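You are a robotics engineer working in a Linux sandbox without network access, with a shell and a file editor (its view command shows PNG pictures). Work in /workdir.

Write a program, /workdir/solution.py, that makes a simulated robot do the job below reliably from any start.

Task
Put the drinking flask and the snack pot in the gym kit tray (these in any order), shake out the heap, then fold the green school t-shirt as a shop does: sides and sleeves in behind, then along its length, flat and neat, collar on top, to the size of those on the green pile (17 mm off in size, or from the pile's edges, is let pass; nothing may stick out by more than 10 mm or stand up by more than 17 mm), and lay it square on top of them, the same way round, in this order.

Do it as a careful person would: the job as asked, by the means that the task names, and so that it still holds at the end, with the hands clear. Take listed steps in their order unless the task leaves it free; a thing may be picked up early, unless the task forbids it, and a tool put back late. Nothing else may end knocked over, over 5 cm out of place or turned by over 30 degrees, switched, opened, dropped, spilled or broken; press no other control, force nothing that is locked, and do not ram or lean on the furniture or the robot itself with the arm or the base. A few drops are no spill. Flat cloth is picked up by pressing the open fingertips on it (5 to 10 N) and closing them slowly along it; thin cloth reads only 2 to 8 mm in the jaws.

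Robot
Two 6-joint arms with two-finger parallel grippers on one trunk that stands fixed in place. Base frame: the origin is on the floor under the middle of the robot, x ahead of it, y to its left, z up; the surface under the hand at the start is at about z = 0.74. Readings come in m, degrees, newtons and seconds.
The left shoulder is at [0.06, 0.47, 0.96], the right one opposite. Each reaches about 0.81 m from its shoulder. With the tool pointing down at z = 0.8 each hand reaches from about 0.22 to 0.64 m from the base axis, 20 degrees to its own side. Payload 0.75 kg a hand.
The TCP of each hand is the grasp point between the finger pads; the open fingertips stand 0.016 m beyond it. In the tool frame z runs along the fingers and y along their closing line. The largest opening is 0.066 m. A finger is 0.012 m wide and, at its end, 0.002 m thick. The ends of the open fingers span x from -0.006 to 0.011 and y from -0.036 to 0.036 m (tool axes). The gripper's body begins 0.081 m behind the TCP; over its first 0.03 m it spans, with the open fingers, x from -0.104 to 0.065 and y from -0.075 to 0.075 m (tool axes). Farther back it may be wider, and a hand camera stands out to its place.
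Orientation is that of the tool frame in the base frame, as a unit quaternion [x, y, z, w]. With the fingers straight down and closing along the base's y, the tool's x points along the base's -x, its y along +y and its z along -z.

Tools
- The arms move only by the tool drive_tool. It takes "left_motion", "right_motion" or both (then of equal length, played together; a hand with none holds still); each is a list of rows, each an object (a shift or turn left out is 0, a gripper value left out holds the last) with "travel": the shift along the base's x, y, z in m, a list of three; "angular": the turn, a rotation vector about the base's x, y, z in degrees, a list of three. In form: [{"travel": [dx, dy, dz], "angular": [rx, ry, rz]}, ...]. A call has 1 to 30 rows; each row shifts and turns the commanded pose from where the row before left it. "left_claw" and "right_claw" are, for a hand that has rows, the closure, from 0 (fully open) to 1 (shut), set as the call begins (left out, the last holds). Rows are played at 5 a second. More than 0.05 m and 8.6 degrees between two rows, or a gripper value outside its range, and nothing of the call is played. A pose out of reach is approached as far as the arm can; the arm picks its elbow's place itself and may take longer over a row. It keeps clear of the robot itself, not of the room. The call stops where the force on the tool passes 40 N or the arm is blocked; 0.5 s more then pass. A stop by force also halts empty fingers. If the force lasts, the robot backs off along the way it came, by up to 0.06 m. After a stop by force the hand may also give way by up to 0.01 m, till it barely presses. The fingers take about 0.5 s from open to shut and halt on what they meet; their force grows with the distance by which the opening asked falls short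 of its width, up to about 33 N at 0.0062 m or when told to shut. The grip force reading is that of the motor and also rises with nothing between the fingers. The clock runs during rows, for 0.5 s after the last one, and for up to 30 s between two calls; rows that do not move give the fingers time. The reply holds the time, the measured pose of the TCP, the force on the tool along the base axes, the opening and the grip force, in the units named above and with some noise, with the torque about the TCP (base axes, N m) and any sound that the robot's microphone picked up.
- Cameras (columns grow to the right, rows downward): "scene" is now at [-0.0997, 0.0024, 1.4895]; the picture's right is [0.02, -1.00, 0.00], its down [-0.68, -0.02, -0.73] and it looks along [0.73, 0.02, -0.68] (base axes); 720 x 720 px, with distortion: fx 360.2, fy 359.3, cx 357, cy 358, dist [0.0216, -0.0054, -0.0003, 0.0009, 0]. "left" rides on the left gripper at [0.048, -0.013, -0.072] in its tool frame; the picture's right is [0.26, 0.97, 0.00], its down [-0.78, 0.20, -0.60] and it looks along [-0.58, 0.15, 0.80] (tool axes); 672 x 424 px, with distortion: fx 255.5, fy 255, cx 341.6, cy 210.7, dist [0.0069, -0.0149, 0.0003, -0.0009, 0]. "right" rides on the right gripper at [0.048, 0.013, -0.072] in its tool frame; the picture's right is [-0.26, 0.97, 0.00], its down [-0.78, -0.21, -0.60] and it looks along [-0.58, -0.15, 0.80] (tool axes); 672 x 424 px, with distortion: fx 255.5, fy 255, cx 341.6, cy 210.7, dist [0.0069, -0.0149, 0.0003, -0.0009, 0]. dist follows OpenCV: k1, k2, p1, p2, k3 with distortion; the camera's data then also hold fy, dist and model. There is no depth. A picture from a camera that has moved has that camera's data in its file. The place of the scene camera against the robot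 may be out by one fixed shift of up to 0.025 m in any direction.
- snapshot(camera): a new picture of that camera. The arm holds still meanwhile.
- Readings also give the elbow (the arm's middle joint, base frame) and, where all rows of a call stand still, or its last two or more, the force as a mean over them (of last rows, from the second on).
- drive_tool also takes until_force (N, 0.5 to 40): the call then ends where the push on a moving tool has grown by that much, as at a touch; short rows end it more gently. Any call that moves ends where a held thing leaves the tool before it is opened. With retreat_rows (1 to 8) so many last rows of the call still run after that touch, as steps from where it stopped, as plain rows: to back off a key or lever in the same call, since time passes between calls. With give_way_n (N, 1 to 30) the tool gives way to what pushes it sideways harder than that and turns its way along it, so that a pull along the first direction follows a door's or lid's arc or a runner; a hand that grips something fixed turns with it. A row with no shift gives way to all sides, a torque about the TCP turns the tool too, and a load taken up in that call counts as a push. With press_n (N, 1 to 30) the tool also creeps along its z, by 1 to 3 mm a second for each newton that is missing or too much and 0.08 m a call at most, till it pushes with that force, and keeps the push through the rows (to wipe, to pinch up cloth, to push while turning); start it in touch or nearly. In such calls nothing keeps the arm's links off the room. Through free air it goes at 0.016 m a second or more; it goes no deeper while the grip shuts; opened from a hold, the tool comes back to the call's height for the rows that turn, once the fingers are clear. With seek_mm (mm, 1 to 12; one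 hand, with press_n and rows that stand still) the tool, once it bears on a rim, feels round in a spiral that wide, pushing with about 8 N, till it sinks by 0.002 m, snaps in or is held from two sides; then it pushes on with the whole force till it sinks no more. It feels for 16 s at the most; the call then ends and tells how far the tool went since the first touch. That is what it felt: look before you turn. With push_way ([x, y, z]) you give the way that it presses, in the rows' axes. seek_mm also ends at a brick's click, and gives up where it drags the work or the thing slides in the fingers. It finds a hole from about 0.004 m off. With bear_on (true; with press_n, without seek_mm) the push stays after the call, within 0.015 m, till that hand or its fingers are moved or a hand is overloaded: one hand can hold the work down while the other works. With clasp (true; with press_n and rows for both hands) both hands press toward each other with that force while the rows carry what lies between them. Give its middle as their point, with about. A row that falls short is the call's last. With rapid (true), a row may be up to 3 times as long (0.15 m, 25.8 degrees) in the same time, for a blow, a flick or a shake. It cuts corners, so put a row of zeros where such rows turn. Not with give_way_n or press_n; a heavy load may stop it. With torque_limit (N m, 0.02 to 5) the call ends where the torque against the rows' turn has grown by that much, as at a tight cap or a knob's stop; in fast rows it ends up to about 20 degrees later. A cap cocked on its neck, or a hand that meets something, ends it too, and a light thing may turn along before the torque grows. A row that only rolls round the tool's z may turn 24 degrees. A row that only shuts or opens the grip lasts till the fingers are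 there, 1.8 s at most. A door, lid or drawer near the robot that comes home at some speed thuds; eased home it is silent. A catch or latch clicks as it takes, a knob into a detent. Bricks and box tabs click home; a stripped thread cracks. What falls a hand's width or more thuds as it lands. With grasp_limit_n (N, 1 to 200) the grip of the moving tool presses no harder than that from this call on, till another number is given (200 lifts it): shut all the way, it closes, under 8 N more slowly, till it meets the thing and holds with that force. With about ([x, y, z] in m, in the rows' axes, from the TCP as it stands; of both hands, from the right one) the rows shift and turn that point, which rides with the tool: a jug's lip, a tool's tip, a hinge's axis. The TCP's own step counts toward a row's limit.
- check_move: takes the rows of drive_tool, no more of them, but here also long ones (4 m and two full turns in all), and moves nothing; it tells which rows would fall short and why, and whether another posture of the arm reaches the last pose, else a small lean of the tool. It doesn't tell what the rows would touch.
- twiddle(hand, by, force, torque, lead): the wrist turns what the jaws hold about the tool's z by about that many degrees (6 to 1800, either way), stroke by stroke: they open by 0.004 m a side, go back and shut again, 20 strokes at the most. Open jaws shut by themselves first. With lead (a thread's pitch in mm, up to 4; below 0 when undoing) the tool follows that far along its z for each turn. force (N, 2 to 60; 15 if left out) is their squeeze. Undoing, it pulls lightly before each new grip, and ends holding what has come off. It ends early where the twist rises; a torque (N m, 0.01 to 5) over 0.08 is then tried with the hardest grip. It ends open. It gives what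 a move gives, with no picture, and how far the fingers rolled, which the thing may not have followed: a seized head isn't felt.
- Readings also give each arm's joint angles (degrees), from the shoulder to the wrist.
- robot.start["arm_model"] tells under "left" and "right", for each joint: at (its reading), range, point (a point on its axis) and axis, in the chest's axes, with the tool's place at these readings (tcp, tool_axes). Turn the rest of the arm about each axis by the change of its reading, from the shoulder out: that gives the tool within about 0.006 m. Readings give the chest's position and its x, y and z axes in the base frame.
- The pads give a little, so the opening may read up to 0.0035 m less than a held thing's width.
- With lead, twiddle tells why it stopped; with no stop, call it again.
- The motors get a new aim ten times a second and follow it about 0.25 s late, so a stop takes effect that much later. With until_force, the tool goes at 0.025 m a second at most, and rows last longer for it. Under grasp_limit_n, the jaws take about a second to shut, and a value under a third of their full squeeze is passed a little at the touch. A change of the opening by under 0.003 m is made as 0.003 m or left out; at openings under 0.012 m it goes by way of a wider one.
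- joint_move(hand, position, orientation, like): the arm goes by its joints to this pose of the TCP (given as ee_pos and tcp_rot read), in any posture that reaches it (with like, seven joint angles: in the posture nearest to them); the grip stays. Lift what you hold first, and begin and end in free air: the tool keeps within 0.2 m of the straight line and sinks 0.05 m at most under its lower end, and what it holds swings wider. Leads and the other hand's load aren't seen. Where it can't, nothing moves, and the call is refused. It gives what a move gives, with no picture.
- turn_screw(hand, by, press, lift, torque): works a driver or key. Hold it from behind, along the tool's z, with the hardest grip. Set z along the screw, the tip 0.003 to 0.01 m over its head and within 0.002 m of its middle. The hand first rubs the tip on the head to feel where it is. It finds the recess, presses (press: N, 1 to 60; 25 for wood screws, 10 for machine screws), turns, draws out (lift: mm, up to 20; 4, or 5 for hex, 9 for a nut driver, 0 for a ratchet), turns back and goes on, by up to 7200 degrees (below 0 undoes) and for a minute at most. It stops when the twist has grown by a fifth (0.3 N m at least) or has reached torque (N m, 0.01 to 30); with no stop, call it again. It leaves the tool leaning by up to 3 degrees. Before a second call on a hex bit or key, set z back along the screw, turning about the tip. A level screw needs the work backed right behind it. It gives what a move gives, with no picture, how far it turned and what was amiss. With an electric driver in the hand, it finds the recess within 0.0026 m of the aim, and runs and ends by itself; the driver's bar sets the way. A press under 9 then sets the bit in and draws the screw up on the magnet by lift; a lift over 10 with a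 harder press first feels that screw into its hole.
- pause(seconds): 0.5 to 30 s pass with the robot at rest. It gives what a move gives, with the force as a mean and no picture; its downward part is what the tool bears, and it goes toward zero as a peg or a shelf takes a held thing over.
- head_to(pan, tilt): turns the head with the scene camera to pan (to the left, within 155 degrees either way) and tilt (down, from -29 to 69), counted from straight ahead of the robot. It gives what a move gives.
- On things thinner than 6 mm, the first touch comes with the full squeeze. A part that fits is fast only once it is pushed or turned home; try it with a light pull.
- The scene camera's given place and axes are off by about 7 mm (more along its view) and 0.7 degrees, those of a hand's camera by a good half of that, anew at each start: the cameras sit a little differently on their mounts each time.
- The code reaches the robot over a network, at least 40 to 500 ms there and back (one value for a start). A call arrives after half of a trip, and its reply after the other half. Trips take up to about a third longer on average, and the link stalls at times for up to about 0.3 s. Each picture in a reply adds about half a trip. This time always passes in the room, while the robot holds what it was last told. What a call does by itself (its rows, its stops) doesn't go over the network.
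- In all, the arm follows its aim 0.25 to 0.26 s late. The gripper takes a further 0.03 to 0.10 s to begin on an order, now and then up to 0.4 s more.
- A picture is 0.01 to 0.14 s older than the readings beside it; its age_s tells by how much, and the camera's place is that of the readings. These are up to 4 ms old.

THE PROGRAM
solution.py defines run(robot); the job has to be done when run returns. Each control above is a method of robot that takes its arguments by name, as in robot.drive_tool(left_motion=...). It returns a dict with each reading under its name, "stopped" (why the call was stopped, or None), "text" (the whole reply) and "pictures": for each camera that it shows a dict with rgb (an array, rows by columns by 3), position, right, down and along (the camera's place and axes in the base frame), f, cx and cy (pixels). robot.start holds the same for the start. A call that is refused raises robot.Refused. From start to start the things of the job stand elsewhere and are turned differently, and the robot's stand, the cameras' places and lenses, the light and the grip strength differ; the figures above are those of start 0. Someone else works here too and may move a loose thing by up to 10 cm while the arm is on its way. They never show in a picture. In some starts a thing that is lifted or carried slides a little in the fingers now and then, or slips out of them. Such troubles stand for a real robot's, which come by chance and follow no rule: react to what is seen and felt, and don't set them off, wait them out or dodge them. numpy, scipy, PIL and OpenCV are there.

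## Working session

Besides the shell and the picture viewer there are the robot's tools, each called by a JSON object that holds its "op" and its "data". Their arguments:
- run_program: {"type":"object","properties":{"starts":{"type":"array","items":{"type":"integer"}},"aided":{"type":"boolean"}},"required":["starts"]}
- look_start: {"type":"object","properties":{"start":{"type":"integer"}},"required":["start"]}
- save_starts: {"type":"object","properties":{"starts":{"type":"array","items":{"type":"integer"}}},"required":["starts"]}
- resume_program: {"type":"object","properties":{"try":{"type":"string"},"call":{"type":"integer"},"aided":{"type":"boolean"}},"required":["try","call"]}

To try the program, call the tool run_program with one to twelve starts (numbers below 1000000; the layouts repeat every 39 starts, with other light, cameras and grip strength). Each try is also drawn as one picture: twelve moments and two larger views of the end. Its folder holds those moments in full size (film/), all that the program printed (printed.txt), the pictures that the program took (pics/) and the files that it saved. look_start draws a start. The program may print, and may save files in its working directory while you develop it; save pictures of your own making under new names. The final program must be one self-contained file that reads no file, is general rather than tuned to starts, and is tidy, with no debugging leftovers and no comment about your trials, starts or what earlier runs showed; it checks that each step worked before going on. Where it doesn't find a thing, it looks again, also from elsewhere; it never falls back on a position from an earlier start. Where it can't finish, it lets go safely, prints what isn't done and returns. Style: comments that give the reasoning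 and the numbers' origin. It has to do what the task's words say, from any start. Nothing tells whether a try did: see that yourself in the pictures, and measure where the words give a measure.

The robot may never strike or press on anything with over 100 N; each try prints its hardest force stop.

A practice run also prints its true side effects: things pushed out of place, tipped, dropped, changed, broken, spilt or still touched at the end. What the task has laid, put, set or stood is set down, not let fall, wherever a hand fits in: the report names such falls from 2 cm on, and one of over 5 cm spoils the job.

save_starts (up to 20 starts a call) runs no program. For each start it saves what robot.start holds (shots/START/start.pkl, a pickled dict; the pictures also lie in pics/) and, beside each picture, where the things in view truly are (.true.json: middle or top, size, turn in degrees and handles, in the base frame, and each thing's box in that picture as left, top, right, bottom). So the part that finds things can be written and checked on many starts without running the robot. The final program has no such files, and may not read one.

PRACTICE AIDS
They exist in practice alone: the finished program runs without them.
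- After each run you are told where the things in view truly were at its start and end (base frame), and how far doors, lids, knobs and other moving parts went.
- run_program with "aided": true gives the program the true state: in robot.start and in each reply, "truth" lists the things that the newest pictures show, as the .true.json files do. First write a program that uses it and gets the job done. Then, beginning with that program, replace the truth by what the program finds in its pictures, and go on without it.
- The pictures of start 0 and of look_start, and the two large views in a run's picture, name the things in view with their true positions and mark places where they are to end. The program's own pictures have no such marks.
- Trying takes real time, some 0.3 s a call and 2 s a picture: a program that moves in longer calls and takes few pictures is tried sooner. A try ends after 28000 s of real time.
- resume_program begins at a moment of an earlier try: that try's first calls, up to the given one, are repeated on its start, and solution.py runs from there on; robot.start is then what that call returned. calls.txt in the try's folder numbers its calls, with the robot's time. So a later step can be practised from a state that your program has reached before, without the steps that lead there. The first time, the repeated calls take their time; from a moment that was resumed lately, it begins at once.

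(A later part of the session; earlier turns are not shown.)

```bash
mkdir -p /workdir/dev && cd /workdir && cat > dev/cam.py <<'E'
import numpy as np, cv2, json, pickle
from PIL import Image
def load(png):
    c=json.load(open(png[:-4]+'.json'))
    c={k:(np.array(v,float) if isinstance(v,list) else v) for k,v in c.items()}
    c['rgb']=np.array(Image.open(png).convert('RGB'))
    return c
def project(c,P):
    P=np.asarray(P,float); d=P-c['position']
    z=d@c['along']; x=d@c['right']/z; y=d@c['down']/z
    k1,k2,p1,p2,k3=c['dist']; r=x*x+y*y; g=1+k1*r+k2*r*r+k3*r**3
    return np.stack([c['f']*(x*g+2*p1*x*y+p2*(r+2*x*x))+c['cx'], c['fy']*(y*g+p1*(r+2*y*y)+2*p2*x*y)+c['cy']],-1)
def ortho(c,z=0.74,x=(0.1,1.0),y=(-0.6,0.65),res=0.001):
    X,Y=np.meshgrid(np.arange(x[1],x[0],-res),np.arange(y[1],y[0],-res),indexing='ij')
    uv=project(c,np.stack([X,Y,np.full_like(X,z)],-1)).astype(np.float32)
    return cv2.remap(c['rgb'],uv[...,0],uv[...,1],cv2.INTER_CUBIC)
def grid(im,x=(0.1,1.0),y=(-0.6,0.65),res=0.001):
    im=im.copy()
    for gx in np.arange(np.ceil(x[0]*10)/10,x[1],0.1):
        r=int(round((x[1]-gx)/res)); cv2.line(im,(0,r),(im.shape[1],r),(255,255,255),1); cv2.putText(im,'%.1f'%gx,(2,r-2),0,0.5,(255,255,0),1)
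    for gy in np.arange(np.ceil(y[0]*10)/10,y[1],0.1):
        r=int(round((y[1]-gy)/res)); cv2.line(im,(r,0),(r,im.shape[0]),(255,255,255),1); cv2.putText(im,'%.1f'%gy,(r+2,14),0,0.5,(255,255,0),1)
    return im
E
python3 -c "
import sys; sys.path.insert(0,'dev')
from cam import *
c=load('shots/7/pics/000_scene.png')
Image.fromarray(grid(ortho(c))).save('/tmp/o.png')
"
cat > solution.py <<'E'
import time, os, sys
import numpy as np
from scipy.spatial.transform import Rotation as Rot
def run(robot):
    print(os.getcwd(), os.listdir('.'), sys.version, os.cpu_count())
    def rows(d,n,a=(0,0,0)): return [dict(travel=[x/n for x in d],angular=[x/n for x in a])]*n
    def show(tag,r,t):
        print(tag,'%.1fs'%(time.time()-t),r['clock'],r['left_ee_pos'],r['left_tcp_rot'],r['left_contact_force'],r['left_width'],r['stopped'],list(r.get('pictures',{})))
    t=time.time(); r=robot.head_to(pan=8,tilt=55); show('head',r,t); print(r['text']); print(r.keys())
    c=[x for x in robot.start['truth'] if x['name']=='green school t-shirt'][0]['centre']
    p=np.array(robot.start['left_ee_pos'])
    t=time.time(); r=robot.drive_tool(left_motion=rows([c[0]-p[0],c[1]-p[1],0.92-p[2]],8)); show('go',r,t); print(r['text'])
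    t=time.time(); r=robot.drive_tool(left_motion=rows([0,0,0],2)); show('still',r,t)
    t=time.time(); r=robot.drive_tool(left_motion=rows([0,0,0],2)); show('still',r,t)
    t=time.time(); r=robot.drive_tool(left_motion=rows([0,0,-0.12],8)); show('down',r,t)
    t=time.time(); r=robot.drive_tool(left_motion=rows([0,0,0],5),left_claw=1); show('shut',r,t)
    t=time.time(); r=robot.drive_tool(left_motion=rows([-0.05,0,0.42],14)); show('up',r,t)
    t=time.time(); r=robot.snapshot(camera='scene'); print(time.time()-t, r.keys()); print(r.get('truth'))
E
```

```text
(no output)
```

View /tmp/o.png

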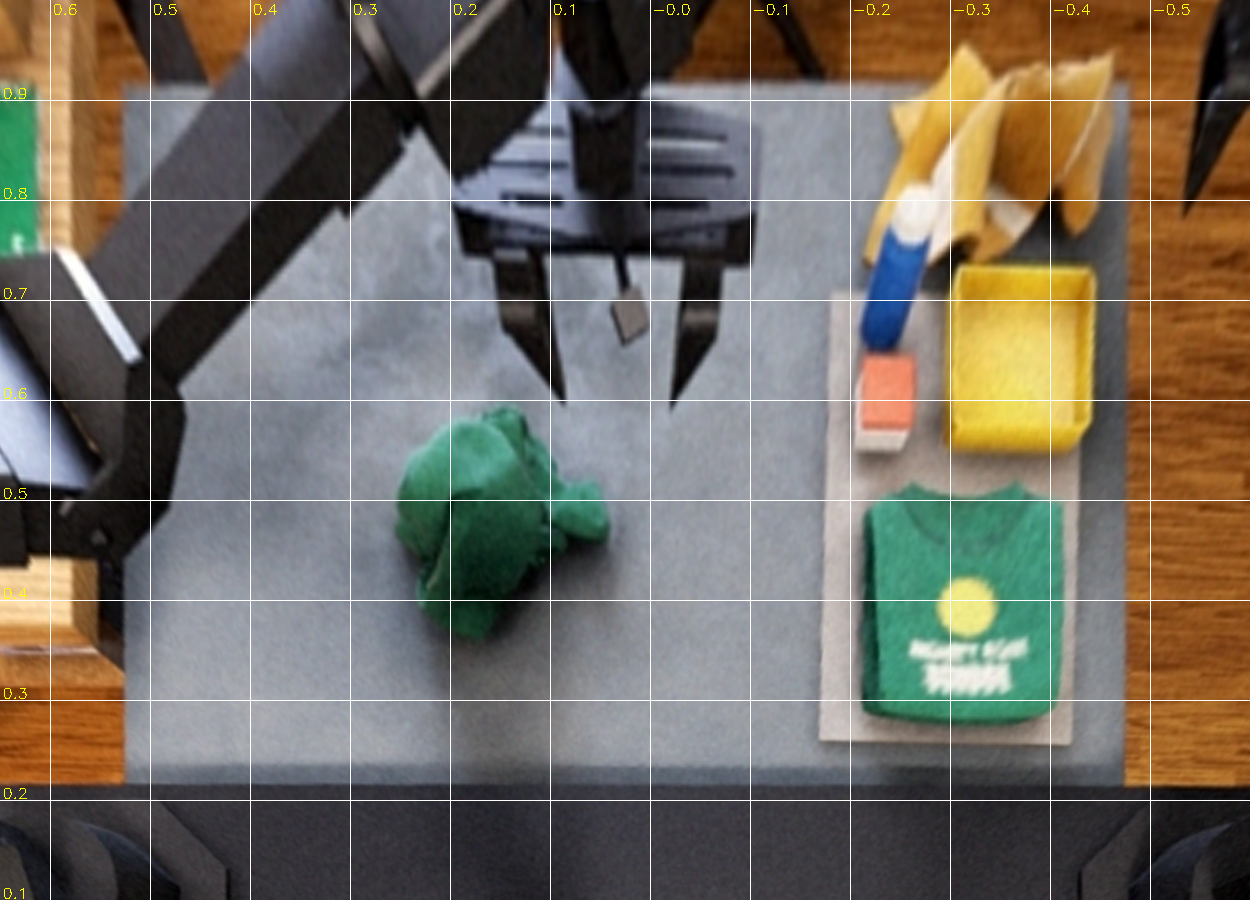

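{"op": "run_program", "data": {"starts": [0], "aided": true}}

```text
start 0: the program ran to its end; ended at 14 s after 8 calls; force stops 0; side effects: gym tee is still touched; picture: runs/003_start0/film.png
truly, at the start (base frame, m): drinking flask middle [0.669, -0.246, 0.797], turned -93.0 degrees; gym tray top [0.62, -0.371, 0.75], turned -93.0 degrees; snack pot middle [0.581, -0.242, 0.762], turned -93.0 degrees; green school t-shirt middle [0.457, 0.141, 0.772], its own corners (two of the hem, then the upper outer ends) [[0.536, 0.145, 0.741], [0.464, 0.137, 0.741], [0.408, 0.239, 0.741], [0.512, 0.064, 0.741]], the middle of its top edge [0.373, 0.163, 0.745], 21% lying open; folded green t-shirt middle [0.385, -0.311, 0.777], turned -92.0 degrees; folded green t-shirt middle [0.395, -0.31, 0.756], turned -94.0 degrees; pile board middle [0.485, -0.312, 0.743], turned -93.0 degrees; gym kit tray middle [0.62, -0.371, 0.761], turned -93.0 degrees
truly, at the end (base frame, m): drinking flask middle [0.669, -0.246, 0.797], turned -93.0 degrees; gym tray top [0.62, -0.371, 0.75], turned -93.0 degrees; snack pot middle [0.581, -0.242, 0.762], turned -93.0 degrees; green school t-shirt middle [0.438, 0.137, 1.017], its own corners (two of the hem, then the upper outer ends) [[0.494, 0.17, 0.962], [0.449, 0.136, 1.001], [0.379, 0.179, 0.943], [0.523, 0.127, 0.857]], the middle of its top edge [0.346, 0.123, 0.953], 13% lying open; folded green t-shirt middle [0.385, -0.311, 0.777], turned -92.0 degrees; folded green t-shirt middle [0.395, -0.31, 0.756], turned -94.0 degrees; pile board middle [0.485, -0.312, 0.743], turned -93.0 degrees; gym kit tray middle [0.62, -0.371, 0.761], turned -93.0 degrees
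er_force: 0.0
left_joint angles: [39.8, 34.8, 0.0, 63.9, 0.2, 81.8, 39.6]
left_elbow: [0.229, 0.3289, 1.1721]
right_ee_pos: [0.4301, -0.4019, 1.0321]
right_tcp_rot: [-0.001, 1.0, -0.003, -0.007]
right_contact_force: [1.3, -0.5, -0.6]
right_moment: [0.08, -0.04, 0.0]
right_width: 0.0661
right_finger_force: 0.1
right_joint angles: [10.5, 4.0, 0.0, 90.5, -0.2, 86.4, 10.4]
right_elbow: [0.1389, -0.4549, 1.2552]
left joints allow a turn about the tool's z of: [210.0, -130.0]
chest position: [0.0001, 0.0001, 0.9599]
chest axes: [[1.0, 0.0, 0.0], [0.0, 1.0, 0.0], [0.0, 0.0, 1.0]]
head pan, tilt: [8.0, 55.0]
still 0.8s 4.7 [0.4552, 0.1406, 0.9264] [0.001, 1.0, 0.003, -0.005] [0.0, -0.6, 4.6] 0.0661 None []
still 0.8s 5.9 [0.4551, 0.1406, 0.926] [0.001, 1.0, 0.003, -0.005] [-0.6, -0.9, 2.7] 0.0661 None []
down 6.6s 8.2 [0.4548, 0.142, 0.8073] [0.003, 1.0, 0.002, -0.003] [1.2, -1.1, 3.8] 0.0661 None []
shut 17.6s 10.7 [0.4546, 0.142, 0.8048] [0.003, 1.0, 0.001, -0.002] [2.2, -2.2, 3.3] 0.0084 None []
up 24.8s 13.6 [0.4266, 0.1355, 1.1181] [0.003, 1.0, -0.015, 0.016] [-9.6, 7.2, -13.9] 0.0084 None []
4.760558843612671 dict_keys(['stopped', 'text', 'taken', 'truth', 'pictures'])
[{'name': 'drinking flask', 'centre': [0.669, -0.246, 0.797], 'size': [0.044, 0.044, 0.103], 'yaw': -93.0, 'tilt': 0, 'foot_top_z': [0.746, 0.849]}, {'name': 'gym tray', 'top': [0.62, -0.371, 0.75], 'size': [0.124, 0.144], 'yaw': -93.0}, {'name': 'snack pot', 'centre': [0.581, -0.242, 0.762], 'size': [0.05, 0.064, 0.033], 'yaw': -93.0, 'tilt': 0, 'foot_top_z': [0.746, 0.779]}, {'name': 'green school t-shirt', 'centre': [0.435, 0.138, 1.014], 'corners': [[0.333, 0.126, 0.968], [0.48, 0.082, 0.915], [0.525, 0.174, 0.937], [0.354, 0.191, 1.025]], 'top_z': 1.125, 'own_corners': [[0.49, 0.173, 0.958], [0.446, 0.137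, 0.997], [0.375, 0.178, 0.94], [0.516, 0.134, 0.853]], 'lies_open': 0.13, 'neck': [0.342, 0.119, 0.953]}, {'name': 'folded green t-shirt', 'centre': [0.385, -0.311, 0.777], 'size': [0.189, 0.229, 0.021], 'yaw': -92.0, 'tilt': 0, 'foot_top_z': [0.767, 0.788]}, {'name': 'folded green t-shirt', 'centre': [0.395, -0.31, 0.756], 'size': [0.189, 0.229, 0.021], 'yaw': -94.0, 'tilt': 0, 'foot_top_z': [0.744, 0.768]}, {'name': 'pile board', 'centre': [0.485, -0.312, 0.743], 'size': [0.25, 0.44, 0.006], 'yaw': -93.0, 'tilt': 0, 'foot_top_z': [0.74, 0.746]}, {'name': 'gym kit tray', 'centre': [0.62, -0.371, 0.761], 'size': [0.13, 0.15, 0.03], 'yaw': -93.0, 'tilt': 0, 'foot_top_z': [0.746, 0.776]}]
```

```bash
cd /workdir; ls -R runs/003_start0; head -30 runs/003_start0/printed.txt | cut -c1-600; cat runs/003_start0/calls.txt | cut -c1-300
```

```text
runs/003_start0:
calls.txt
film
film.png
pics
printed.txt
solution.py

runs/003_start0/film:
00_0s.png
01_0s.png
02_6s.png
03_6s.png
04_6s.png
05_14s.png
06_14s.png
07_14s.png
08_14s.png
09_14s.png
10_14s.png
11_14s.png

runs/003_start0/pics:
000_left.json
000_left.png
000_right.json
000_right.png
000_scene.json
000_scene.png
010_scene.json
010_scene.png
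/workdir/runs/003_start0 ['.link', 'solution.py', 'printed.txt', 'pics'] 3.13.15 (main, Aug  5 2026, 12:25:43) [GCC 15.3.0] 2
head 0.9s 1.3 [0.3477, 0.0535, 1.0109] [0.003, 1.0, 0.009, -0.006] [-6.9, 10.4, -5.0] 0.0661 None []
clock: 1.3
left_ee_pos: [0.3477, 0.0535, 1.0109]
left_tcp_rot: [0.003, 1.0, 0.009, -0.006]
left_contact_force: [-6.9, 10.4, -5.0]
left_moment: [-0.13, -0.24, 0.08]
left_width: 0.0661
left_finger_force: 0.0
left_joint angles: [55.4, 32.6, 0.0, 51.7, 0.0, 96.9, 55.0]
left_elbow: [0.1799, 0.2959, 1.181]
right_ee_pos: [0.4302, -0.4019, 1.0321]
right_tcp_rot: [-0.001, 1.0, -0.003, -0.007]
right_contact_force: [-0.5, 0.6, -0.1]
right_moment: [0.09, -0.02, -0.02]
right_width: 0.0661
right_finger_force: 0.1
right_joint angles: [10.5, 4.0, 0.0, 90.5, -0.2, 86.4, 10.4]
right_elbow: [0.1389, -0.4549, 1.2552]
chest position: [0.0001, 0.0001, 0.9599]
chest axes: [[1.0, 0.0, 0.0], [0.0, 1.0, 0.0], [0.0, 0.0, 1.0]]
head pan, tilt: [7.9, 55.0]
dict_keys(['stopped', 'text', 'clock', 'left_ee_pos', 'left_tcp_rot', 'left_contact_force', 'left_moment', 'left_width', 'left_finger_force', 'left_joint angles', 'left_elbow', 'right_ee_pos', 'right_tcp_rot', 'right_contact_force', 'right_moment', 'right_width', 'right_finger_force', 'right_joint angles', 'right_elbow', 'chest position', 'chest axes', 'head pan, tilt', 'truth', 'pictures'])
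go 1.6s 3.6 [0.4553, 0.1406, 0.9268] [0.001, 1.0, 0.003, -0.004] [1.4, -0.8, 2.9] 0.0661 None []
clock: 3.6
left_ee_pos: [0.4553, 0.1406, 0.9268]
left_tcp_rot: [0.001, 1.0, 0.003, -0.004]
left_contact_force: [1.4, -0.8, 2.9]
left_moment: [0.14, 0.16, 0.0]
left_width: 0.0661
1 1.3 s head_to
2 3.6 s drive_tool
3 4.7 s drive_tool
4 5.9 s drive_tool
5 8.2 s drive_tool
6 10.7 s drive_tool
7 13.6 s drive_tool
8 13.8 s snapshot
```

View /workdir/runs/003_start0/film.png

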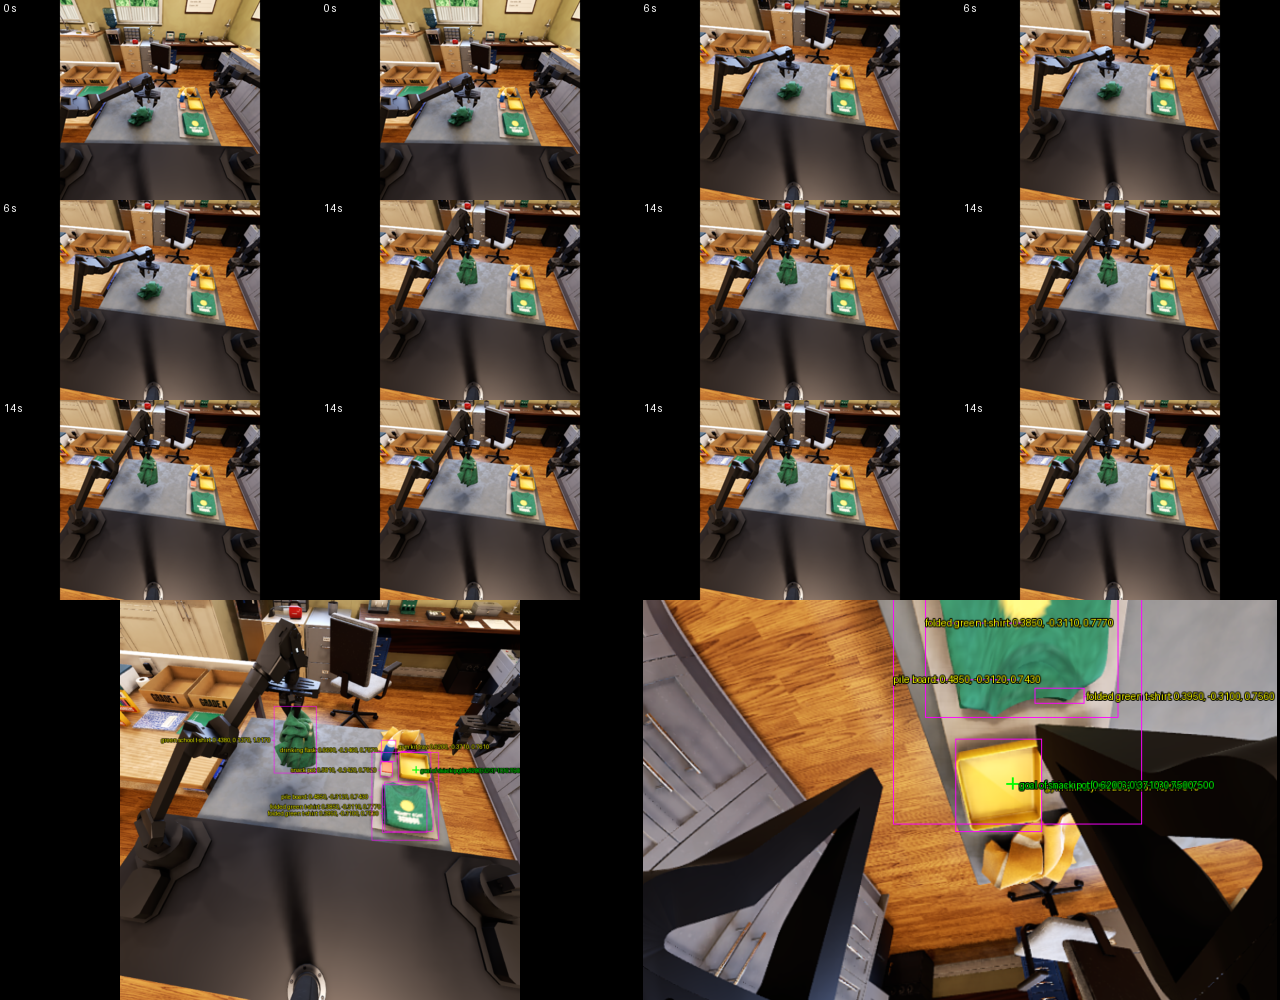

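```bash
cd /workdir; python3 -c "
from PIL import Image
a=Image.open('runs/003_start0/pics/010_scene.png').crop((230,100,410,330)).resize((720,920),Image.LANCZOS)
b=Image.open('shots/5/pics/000_right.png'); c=Image.open('shots/3/pics/000_left.png')
W=Image.new('RGB',(1400,920)); W.paste(a,(0,0)); W.paste(b,(725,0)); W.paste(c,(725,430)); W.save('/tmp/o.png')
"; python3 -c "
import pkgutil; print([m.name for m in pkgutil.iter_modules() if 'site-packages' in str(m.module_finder)])"; lscpu | grep -E 'Model name|Flags' | cut -c1-200
```

```text
['OpenGL', 'PIL', 'absl', 'etils', 'fsspec', 'glfw', 'importlib_resources', 'mujoco', 'numpy', 'scipy', 'typing_extensions', 'zipp']bash: lscpu: command not found
```

View /tmp/o.png

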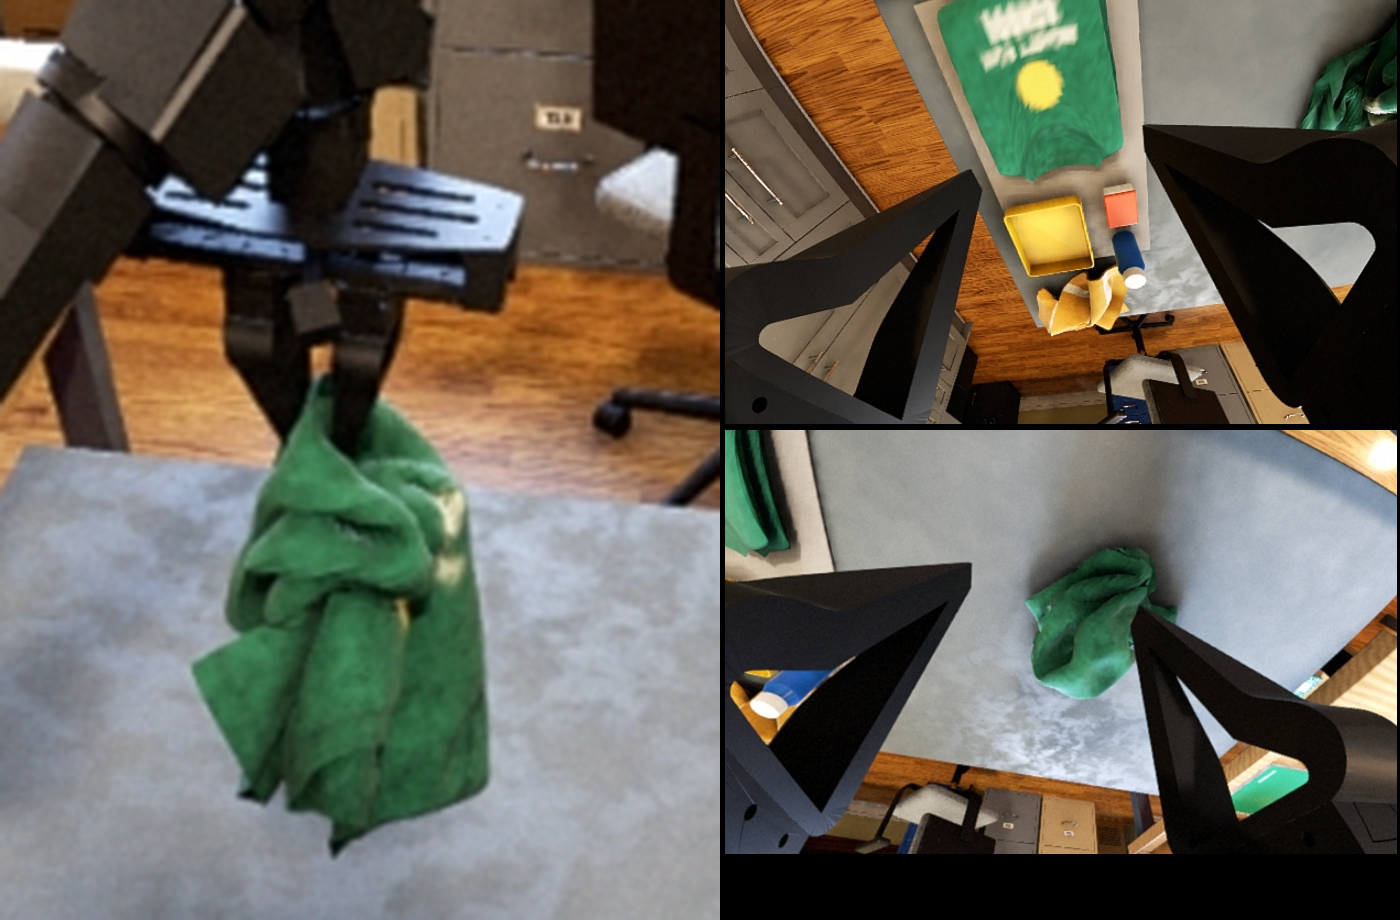

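```bash
cd /workdir; cat > dev/lib0.py <<'E'
import time, math, pickle
import numpy as np, cv2
from scipy.spatial.transform import Rotation as Rot
TABLE=0.74; TIP=0.016
SH={'left':np.array([0.06,0.47,0.96]),'right':np.array([0.06,-0.47,0.96])}
DOWN=Rot.from_quat([0,1,0,0])
def tool(yaw=0.,lean=0.,toward=0.):
    """fingers down, turned by yaw about z, then leant so that they point towards heading 'toward'"""
    t=math.radians(toward)
    return Rot.from_rotvec(np.array([math.sin(t),-math.cos(t),0])*math.radians(lean))*Rot.from_euler('z',yaw,degrees=True)*DOWN
def heading(h,p):
    return math.degrees(math.atan2(p[1]-SH[h][1],p[0]-SH[h][0]))
def reach(h,p,R):
    return np.linalg.norm(np.asarray(p)-R.apply([0,0,0.2])-SH[h])
def out(h,p,roll=0.,least=0.,lim=0.585):
    """tool in the arm's plane, leant outwards as far as the reach needs"""
    a=heading(h,p)
    for lean in range(int(least),130,2):
        R=tool(a+roll,lean,a)
        if reach(h,p,R)<=lim: return R
    print('unreachable',h,p); return R
class Bot:
    def __init__(s,robot):
        s.r=robot; s.last=robot.start; s.t0=time.time(); s.cmd={}
        s.truth=robot.start.get('truth')
        if 'left_ee_pos' not in s.last: s.last=robot.pause(seconds=0.5)
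        for h in SH: s.cmd[h]=s.pose(h)
    def pose(s,h): return np.array(s.last[h+'_ee_pos'],float),Rot.from_quat(s.last[h+'_tcp_rot'])
    def log(s,tag,hands=SH):
        r=s.last; o='[%4.0f|%5.1f] %-9s'%(time.time()-s.t0,r['clock'],tag)
        for h in hands:
            p,R=s.pose(h)
            o+=' %s p=%s e=%s a=%.1f F=%s w=%.1f'%(h[0].upper(),np.round(p,3),np.round((p-s.cmd[h][0])*1000).astype(int),np.degrees((R*s.cmd[h][1].inv()).magnitude()),np.round(r[h+'_contact_force']).astype(int),r[h+'_width']*1000)
        if r['stopped']: o+=' STOP '+str(r['stopped'])
        ex=[l for l in r['text'].split('\n') if not l.startswith(('left_','right_','clock','chest','head','left joints allow','right joints allow'))]
        print(o,*ex,flush=True)
    def go(s,tag='',left=None,right=None,v=0.22,claw=None,n=None,still=0,**kw):
        """left/right: lists of (p,R) way points, same count"""
        W={h:w for h,w in (('left',left),('right',right)) if w is not None}
        W={h:([w] if isinstance(w,tuple) else w) for h,w in W.items()}
        k=3 if kw.get('rapid') else 1
        rows={h:[] for h in W}; cur=dict(s.cmd)
        for i in range(max(len(w) for w in W.values())):
            D={}
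            for h,w in W.items():
                p,R=w[min(i,len(w)-1)]
                p=cur[h][0] if p is None else np.array(p,float); R=cur[h][1] if R is None else R
                D[h]=(p-cur[h][0],np.degrees((R*cur[h][1].inv()).as_rotvec())); cur[h]=(p,R)
            m=max([1]+[math.ceil(np.linalg.norm(d)/min(v*0.2,0.049*k)) for d,a in D.values()]+[math.ceil(np.linalg.norm(a)/(8.4*k)) for d,a in D.values()])
            if n: m=max(m,n[i] if isinstance(n,list) else n)
            for h,(d,a) in D.items(): rows[h]+=[dict(travel=(d/m).tolist(),angular=(a/m).tolist())]*m
        for h in W: rows[h]+=[dict(travel=[0,0,0])]*still
        N=len(next(iter(rows.values())))
        for i in range(0,N,30):
            a={h+'_motion':rows[h][i:i+30] for h in W}
            if claw is not None:
                for h in W:
                    c=claw.get(h) if isinstance(claw,dict) else claw
                    if c is not None: a[h+'_claw']=c
            s.last=s.r.drive_tool(**a,**kw)
            if s.last['stopped']: break
        s.cmd=cur
        s.log(tag,W)
        if s.last['stopped'] or 'press_n' in kw:
            for h in W: s.cmd[h]=s.pose(h)
        return s.last
    def grip(s,hands,c,n=3,**kw):
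        return s.go('grip',**{h:(None,None) for h in hands},claw=c,n=n,**kw)
    def snap(s,cam='scene'):
        r=s.r.snapshot(camera=cam); s.truth=r.get('truth') or s.truth
        t=s.shirt()
        print('snap',cam,t and (t['own_corners'],t.get('neck'),t['lies_open'],t['top_z']),flush=True)
        return r['pictures'][cam]
    def shirt(s):
        t=[x for x in (s.truth or []) if x['name']=='green school t-shirt']
        return t[0] if t else None
E
cat > dev/e2.py <<'E'
def run(robot):
    b=Bot(robot); print(time.ctime())
    t=b.shirt(); c=np.array(t['centre']); oc=np.array(t['own_corners'])
    i=2+int(np.argmax(np.linalg.norm(oc[2:,:2]-c[:2],axis=1)))
    q=oc[i].copy(); d=c-q; d[2]=0; d/=np.linalg.norm(d)
    q+=d*0.012
    yaw=(math.degrees(math.atan2(d[1],d[0]))-90+90)%180-90
    R=tool(yaw)
    b.last=robot.head_to(pan=8,tilt=45)
    b.go('over',left=([q[0],q[1],0.90],R),right=([0.3,-0.45,1.05],tool(0)))
    b.snap('left')
    b.go('down',left=([q[0],q[1],0.765],R))
    b.go('down',left=([q[0],q[1],0.750],R))
    b.go('down',left=([q[0],q[1],0.742],R))
    b.snap('left')
    b.grip(['left'],1,n=3)
    b.snap('left')
    p=[0.45,0.12,1.36]
    b.go('lift',left=[([q[0],q[1],0.85],R),(p,out('left',p,least=70))])
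    b.snap(); b.snap('left')
    P=np.array(p)
    b.go('shake',left=[(P-[0,0,.12],None),(None,None),(P,None),(None,None)]*2,v=0.7,rapid=True)
    b.snap()
    print(time.ctime())
E
cat dev/lib0.py dev/e2.py > solution.py
```

```text
(no output)
```

{"op": "run_program", "data": {"starts": [0,1,3], "aided": true}}

```text
start 0: the program ran to its end; ended at 22 s after 14 calls; force stops 0; side effects: gym tee is still touched; picture: runs/004_start0/film.png
truly, at the start (base frame, m): drinking flask middle [0.669, -0.246, 0.797], turned -93.0 degrees; gym tray top [0.62, -0.371, 0.75], turned -93.0 degrees; snack pot middle [0.581, -0.242, 0.762], turned -93.0 degrees; green school t-shirt middle [0.457, 0.141, 0.772], its own corners (two of the hem, then the upper outer ends) [[0.536, 0.145, 0.741], [0.464, 0.137, 0.741], [0.408, 0.239, 0.741], [0.512, 0.064, 0.741]], the middle of its top edge [0.373, 0.163, 0.745], 21% lying open; folded green t-shirt middle [0.385, -0.311, 0.777], turned -92.0 degrees; folded green t-shirt middle [0.395, -0.31, 0.756], turned -94.0 degrees; pile board middle [0.485, -0.312, 0.743], turned -93.0 degrees; gym kit tray middle [0.62, -0.371, 0.761], turned -93.0 degrees
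truly, at the end (base frame, m): drinking flask middle [0.669, -0.246, 0.797], turned -93.0 degrees; gym tray top [0.62, -0.371, 0.75], turned -93.0 degrees; snack pot middle [0.581, -0.242, 0.762], turned -93.0 degrees; green school t-shirt middle [0.476, 0.107, 1.092], its own corners (two of the hem, then the upper outer ends) [[0.426, 0.121, 0.87], [0.491, 0.091, 1.026], [0.477, 0.107, 1.336], [0.527, 0.1, 0.902]], the middle of its top edge [0.429, 0.064, 1.136], 10% lying open; folded green t-shirt middle [0.385, -0.311, 0.777], turned -92.0 degrees; folded green t-shirt middle [0.395, -0.31, 0.756], turned -94.0 degrees; pile board middle [0.485, -0.312, 0.743], turned -93.0 degrees; gym kit tray middle [0.62, -0.371, 0.761], turned -93.0 degrees
Sat Dec 26 14:47:45 2026
[   6|  3.0] over      L p=[0.413 0.229 0.899] e=[-1  0 -1] a=0.7 F=[11 -7 -3] w=66.1 R p=[ 0.304 -0.45   1.053] e=[4 0 3] a=0.4 F=[6 0 3] w=66.1
snap left ([[0.536, 0.145, 0.741], [0.464, 0.137, 0.741], [0.408, 0.239, 0.741], [0.512, 0.064, 0.741]], [0.373, 0.163, 0.745], 0.21, 0.851)
[  17|  4.8] down      L p=[0.414 0.227 0.775] e=[ 0 -2 10] a=1.0 F=[ 2 -1  3] w=66.1
[  39|  5.9] down      L p=[0.413 0.227 0.761] e=[ 0 -2 11] a=1.3 F=[-2  1  7] w=65.8
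[  61|  6.8] down      L p=[0.415 0.226 0.76 ] e=[ 2 -2 18] a=1.8 F=[-8  5 20] w=65.5
snap left ([[0.536, 0.145, 0.741], [0.463, 0.138, 0.741], [0.41, 0.238, 0.741], [0.512, 0.064, 0.741]], [0.371, 0.166, 0.744], 0.2, 0.841)
[ 126| 13.3] grip      L p=[0.416 0.222 0.759] e=[ 3 -6 17] a=2.1 F=[-3  0 14] w=6.7
snap left ([[0.536, 0.146, 0.741], [0.456, 0.154, 0.741], [0.41, 0.226, 0.741], [0.511, 0.064, 0.741]], [0.364, 0.173, 0.743], 0.21, 0.839)
[ 165| 17.4] lift      L p=[0.454 0.12  1.359] e=[ 4  0 -1] a=1.0 F=[ -8   5 -12] w=2.8
snap scene ([[0.425, 0.178, 0.874], [0.477, 0.053, 1.028], [0.474, 0.112, 1.335], [0.53, 0.028, 0.912]], [0.421, 0.081, 1.137], 0.15, 1.363)
snap left ([[0.466, 0.178, 0.874], [0.456, 0.085, 1.023], [0.474, 0.112, 1.335], [0.479, 0.048, 0.905]], [0.415, 0.122, 1.141], 0.11, 1.363)
[ 196| 21.3] shake     L p=[0.457 0.116 1.359] e=[ 7 -4 -1] a=1.3 F=[ -9   9 -14] w=2.8
snap scene ([[0.426, 0.121, 0.87], [0.49, 0.09, 1.026], [0.477, 0.107, 1.336], [0.526, 0.099, 0.902]], [0.428, 0.065, 1.137], 0.1, 1.363)
Sat Dec 26 14:51:03 2026

start 1: the program ran to its end; ended at 16 s after 14 calls; force stops 0; side effects: gym tee is still touched; picture: runs/004_start1/film.png
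truly, at the start (base frame, m): drinking flask middle [0.671, -0.233, 0.797], turned -92.0 degrees; gym tray top [0.625, -0.359, 0.75], turned -92.0 degrees; snack pot middle [0.583, -0.231, 0.762], turned -92.0 degrees; green school t-shirt middle [0.46, 0.163, 0.774], its own corners (two of the hem, then the upper outer ends) [[0.467, 0.207, 0.741], [0.487, 0.157, 0.742], [0.469, 0.048, 0.741], [0.402, 0.203, 0.741]], the middle of its top edge [0.459, 0.133, 0.796], 18% lying open; folded green t-shirt middle [0.389, -0.305, 0.777], turned -90.0 degrees; folded green t-shirt middle [0.399, -0.302, 0.756], turned -93.0 degrees; pile board middle [0.489, -0.303, 0.743], turned -92.0 degrees; gym kit tray middle [0.625, -0.359, 0.761], turned -92.0 degrees
truly, at the end (base frame, m): drinking flask middle [0.671, -0.233, 0.797], turned -92.0 degrees; gym tray top [0.625, -0.359, 0.75], turned -92.0 degrees; snack pot middle [0.583, -0.231, 0.762], turned -92.0 degrees; green school t-shirt middle [0.475, 0.105, 1.135], its own corners (two of the hem, then the upper outer ends) [[0.487, 0.058, 0.91], [0.386, 0.11, 1.071], [0.461, 0.103, 1.356], [0.489, 0.154, 0.958]], the middle of its top edge [0.419, 0.123, 1.195], 10% lying open; folded green t-shirt middle [0.389, -0.305, 0.777], turned -90.0 degrees; folded green t-shirt middle [0.399, -0.302, 0.756], turned -93.0 degrees; pile board middle [0.489, -0.303, 0.743], turned -92.0 degrees
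Sat Dec 26 14:47:41 2026
[   6|  3.1] over      L p=[0.464 0.063 0.901] e=[-4  3  1] a=0.5 F=[-13  13  -2] w=65.9 R p=[ 0.303 -0.448  1.054] e=[3 2 4] a=0.5 F=[6 1 2] w=65.9
snap left ([[0.467, 0.207, 0.741], [0.487, 0.157, 0.742], [0.469, 0.048, 0.741], [0.402, 0.203, 0.741]], [0.459, 0.133, 0.796], 0.18, 0.857)
[  16|  4.7] down      L p=[0.466 0.062 0.769] e=[-2  2  4] a=0.6 F=[ 1 -1  4] w=65.9
[  29|  5.5] down      L p=[0.468 0.062 0.76 ] e=[-1  2 10] a=1.0 F=[-5  4 10] w=65.9
[  48|  6.3] down      L p=[0.469 0.06  0.76 ] e=[ 1  0 18] a=1.4 F=[-8  9 18] w=65.9
snap left ([[0.467, 0.207, 0.741], [0.487, 0.157, 0.742], [0.466, 0.045, 0.741], [0.402, 0.203, 0.741]], [0.467, 0.131, 0.777], 0.18, 0.852)
[  90|  8.3] grip      L p=[0.472 0.062 0.757] e=[ 4  2 15] a=1.7 F=[ 0  2 13] w=5.6
snap left ([[0.467, 0.206, 0.741], [0.49, 0.152, 0.742], [0.47, 0.055, 0.74], [0.4, 0.199, 0.741]], [0.471, 0.104, 0.773], 0.2, 0.843)
[ 120| 12.1] lift      L p=[0.453 0.119 1.358] e=[ 3 -1 -2] a=1.4 F=[ -7   6 -10] w=5.2
snap scene ([[0.488, 0.06, 0.918], [0.388, 0.134, 1.081], [0.461, 0.108, 1.358], [0.489, 0.163, 0.962]], [0.419, 0.133, 1.198], 0.1, 1.382)
snap left ([[0.49, 0.061, 0.919], [0.383, 0.108, 1.08], [0.461, 0.108, 1.358], [0.476, 0.156, 0.961]], [0.416, 0.121, 1.2], 0.1, 1.382)
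[ 143| 15.6] shake     L p=[0.453 0.114 1.356] e=[ 3 -6 -4] a=1.5 F=[ -8   7 -12] w=5.2
snap scene ([[0.486, 0.056, 0.91], [0.386, 0.107, 1.071], [0.461, 0.103, 1.356], [0.487, 0.152, 0.958]], [0.419, 0.123, 1.195], 0.1, 1.378)
Sat Dec 26 14:50:07 2026

start 3: the program ran to its end; ended at 19 s after 14 calls; force stops 0; side effects: gym tee is still touched; picture: runs/004_start3/film.png
truly, at the start (base frame, m): drinking flask middle [0.649, -0.241, 0.797], turned -89.0 degrees; gym tray top [0.609, -0.368, 0.75], turned -89.0 degrees; snack pot middle [0.561, -0.242, 0.762], turned -89.0 degrees; green school t-shirt middle [0.46, 0.137, 0.774], its own corners (two of the hem, then the upper outer ends) [[0.453, 0.093, 0.741], [0.433, 0.143, 0.742], [0.451, 0.253, 0.741], [0.518, 0.097, 0.741]], the middle of its top edge [0.461, 0.167, 0.796], 18% lying open; folded green t-shirt middle [0.37, -0.325, 0.777], turned -88.0 degrees; folded green t-shirt middle [0.38, -0.32, 0.756], turned -90.0 degrees; pile board middle [0.47, -0.319, 0.743], turned -89.0 degrees; gym kit tray middle [0.609, -0.368, 0.761], turned -89.0 degrees
truly, at the end (base frame, m): drinking flask middle [0.649, -0.241, 0.797], turned -89.0 degrees; gym tray top [0.609, -0.368, 0.75], turned -89.0 degrees; snack pot middle [0.561, -0.242, 0.762], turned -89.0 degrees; green school t-shirt middle [0.463, 0.106, 1.146], its own corners (two of the hem, then the upper outer ends) [[0.442, 0.155, 0.937], [0.533, 0.072, 1.106], [0.465, 0.111, 1.364], [0.439, 0.076, 0.953]], the middle of its top edge [0.378, 0.091, 1.192], 10% lying open; folded green t-shirt middle [0.37, -0.325, 0.777], turned -88.0 degrees; folded green t-shirt middle [0.38, -0.32, 0.756], turned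 -90.0 degrees; pile board middle [0.47, -0.319, 0.743], turned -89.0 degrees; gym kit tray middle [0.609, -0.368, 0.761], turned -89.0 degrees
Sat Dec 26 14:47:41 2026
[   7|  3.2] over      L p=[0.452 0.246 0.901] e=[0 5 1] a=0.7 F=[ 8 -5  0] w=65.9 R p=[ 0.3   -0.449  1.054] e=[0 1 4] a=0.4 F=[7 0 4] w=65.9
snap left ([[0.453, 0.093, 0.741], [0.433, 0.143, 0.742], [0.451, 0.253, 0.741], [0.518, 0.097, 0.741]], [0.461, 0.167, 0.796], 0.18, 0.857)
[  15|  5.2] down      L p=[0.453 0.242 0.773] e=[1 1 8] a=1.0 F=[ 2 -2  3] w=65.9
[  35|  6.2] down      L p=[0.454 0.242 0.76 ] e=[ 2  1 10] a=1.2 F=[0 0 8] w=65.9
[  53|  7.1] down      L p=[0.455 0.241 0.758] e=[ 3  0 16] a=2.0 F=[-5  4 18] w=65.9
snap left ([[0.453, 0.093, 0.741], [0.433, 0.143, 0.742], [0.453, 0.253, 0.742], [0.518, 0.097, 0.741]], [0.454, 0.171, 0.78], 0.18, 0.853)
[  98|  9.9] grip      L p=[0.456 0.234 0.759] e=[ 4 -8 17] a=2.5 F=[ 0 -1 17] w=6.1
snap left ([[0.453, 0.093, 0.741], [0.433, 0.143, 0.742], [0.455, 0.234, 0.745], [0.518, 0.097, 0.741]], [0.453, 0.191, 0.774], 0.19, 0.845)
[ 129| 14.1] lift      L p=[0.453 0.118 1.36 ] e=[ 3 -2 -1] a=1.0 F=[ -9   6 -11] w=5.4
snap scene ([[0.445, 0.142, 0.935], [0.527, 0.055, 1.104], [0.463, 0.111, 1.359], [0.433, 0.06, 0.951]], [0.374, 0.088, 1.189], 0.11, 1.383)
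snap left ([[0.431, 0.153, 0.937], [0.535, 0.08, 1.102], [0.463, 0.111, 1.359], [0.438, 0.075, 0.949]], [0.375, 0.087, 1.188], 0.1, 1.383)
[ 158| 18.3] shake     L p=[0.455 0.119 1.364] e=[ 5 -1  4] a=1.3 F=[ -8   7 -14] w=5.4
snap scene ([[0.448, 0.143, 0.936], [0.539, 0.07, 1.109], [0.465, 0.111, 1.364], [0.446, 0.066, 0.953]], [0.38, 0.09, 1.191], 0.1, 1.388)
Sat Dec 26 14:50:22 2026
```

```bash
cd /workdir; ls runs/004_start0/pics; cat > dev/mont.py <<'E'
import sys
from PIL import Image, ImageDraw
def mont(ims,cols,out='/tmp/o.png',labels=None):
    w=max(i.width for i in ims); h=max(i.height for i in ims); n=(len(ims)+cols-1)//cols
    W=Image.new('RGB',(w*cols,h*n))
    for k,i in enumerate(ims):
        W.paste(i,(w*(k%cols),h*(k//cols)))
        if labels: ImageDraw.Draw(W).text((w*(k%cols)+3,h*(k//cols)+2),str(labels[k]),fill=(255,0,255),font_size=14)
    W.save(out)
E
python3 -c "
import sys,glob; sys.path.insert(0,'dev')
from mont import *
ims=[]
for s in (0,1,3):
    L=sorted(glob.glob(f'runs/004_start{s}/pics/*left.png'))[1:]
    ims+=[Image.open(f).resize((448,283)) for f in L]
mont(ims,4)
ims=[Image.open(sorted(glob.glob(f'runs/004_start{s}/pics/*scene.png'))[-1]).crop((200,0,500,450)).resize((500,750)) for s in (0,1,3)]
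mont(ims,3,'/tmp/o2.png')
"
```

```text
000_left.json
000_left.png
000_right.json
000_right.png
000_scene.json
000_scene.png
003_left.json
003_left.png
008_left.json
008_left.png
011_left.json
011_left.png
013_scene.json
013_scene.png
014_left.json
014_left.png
016_scene.json
016_scene.png
```

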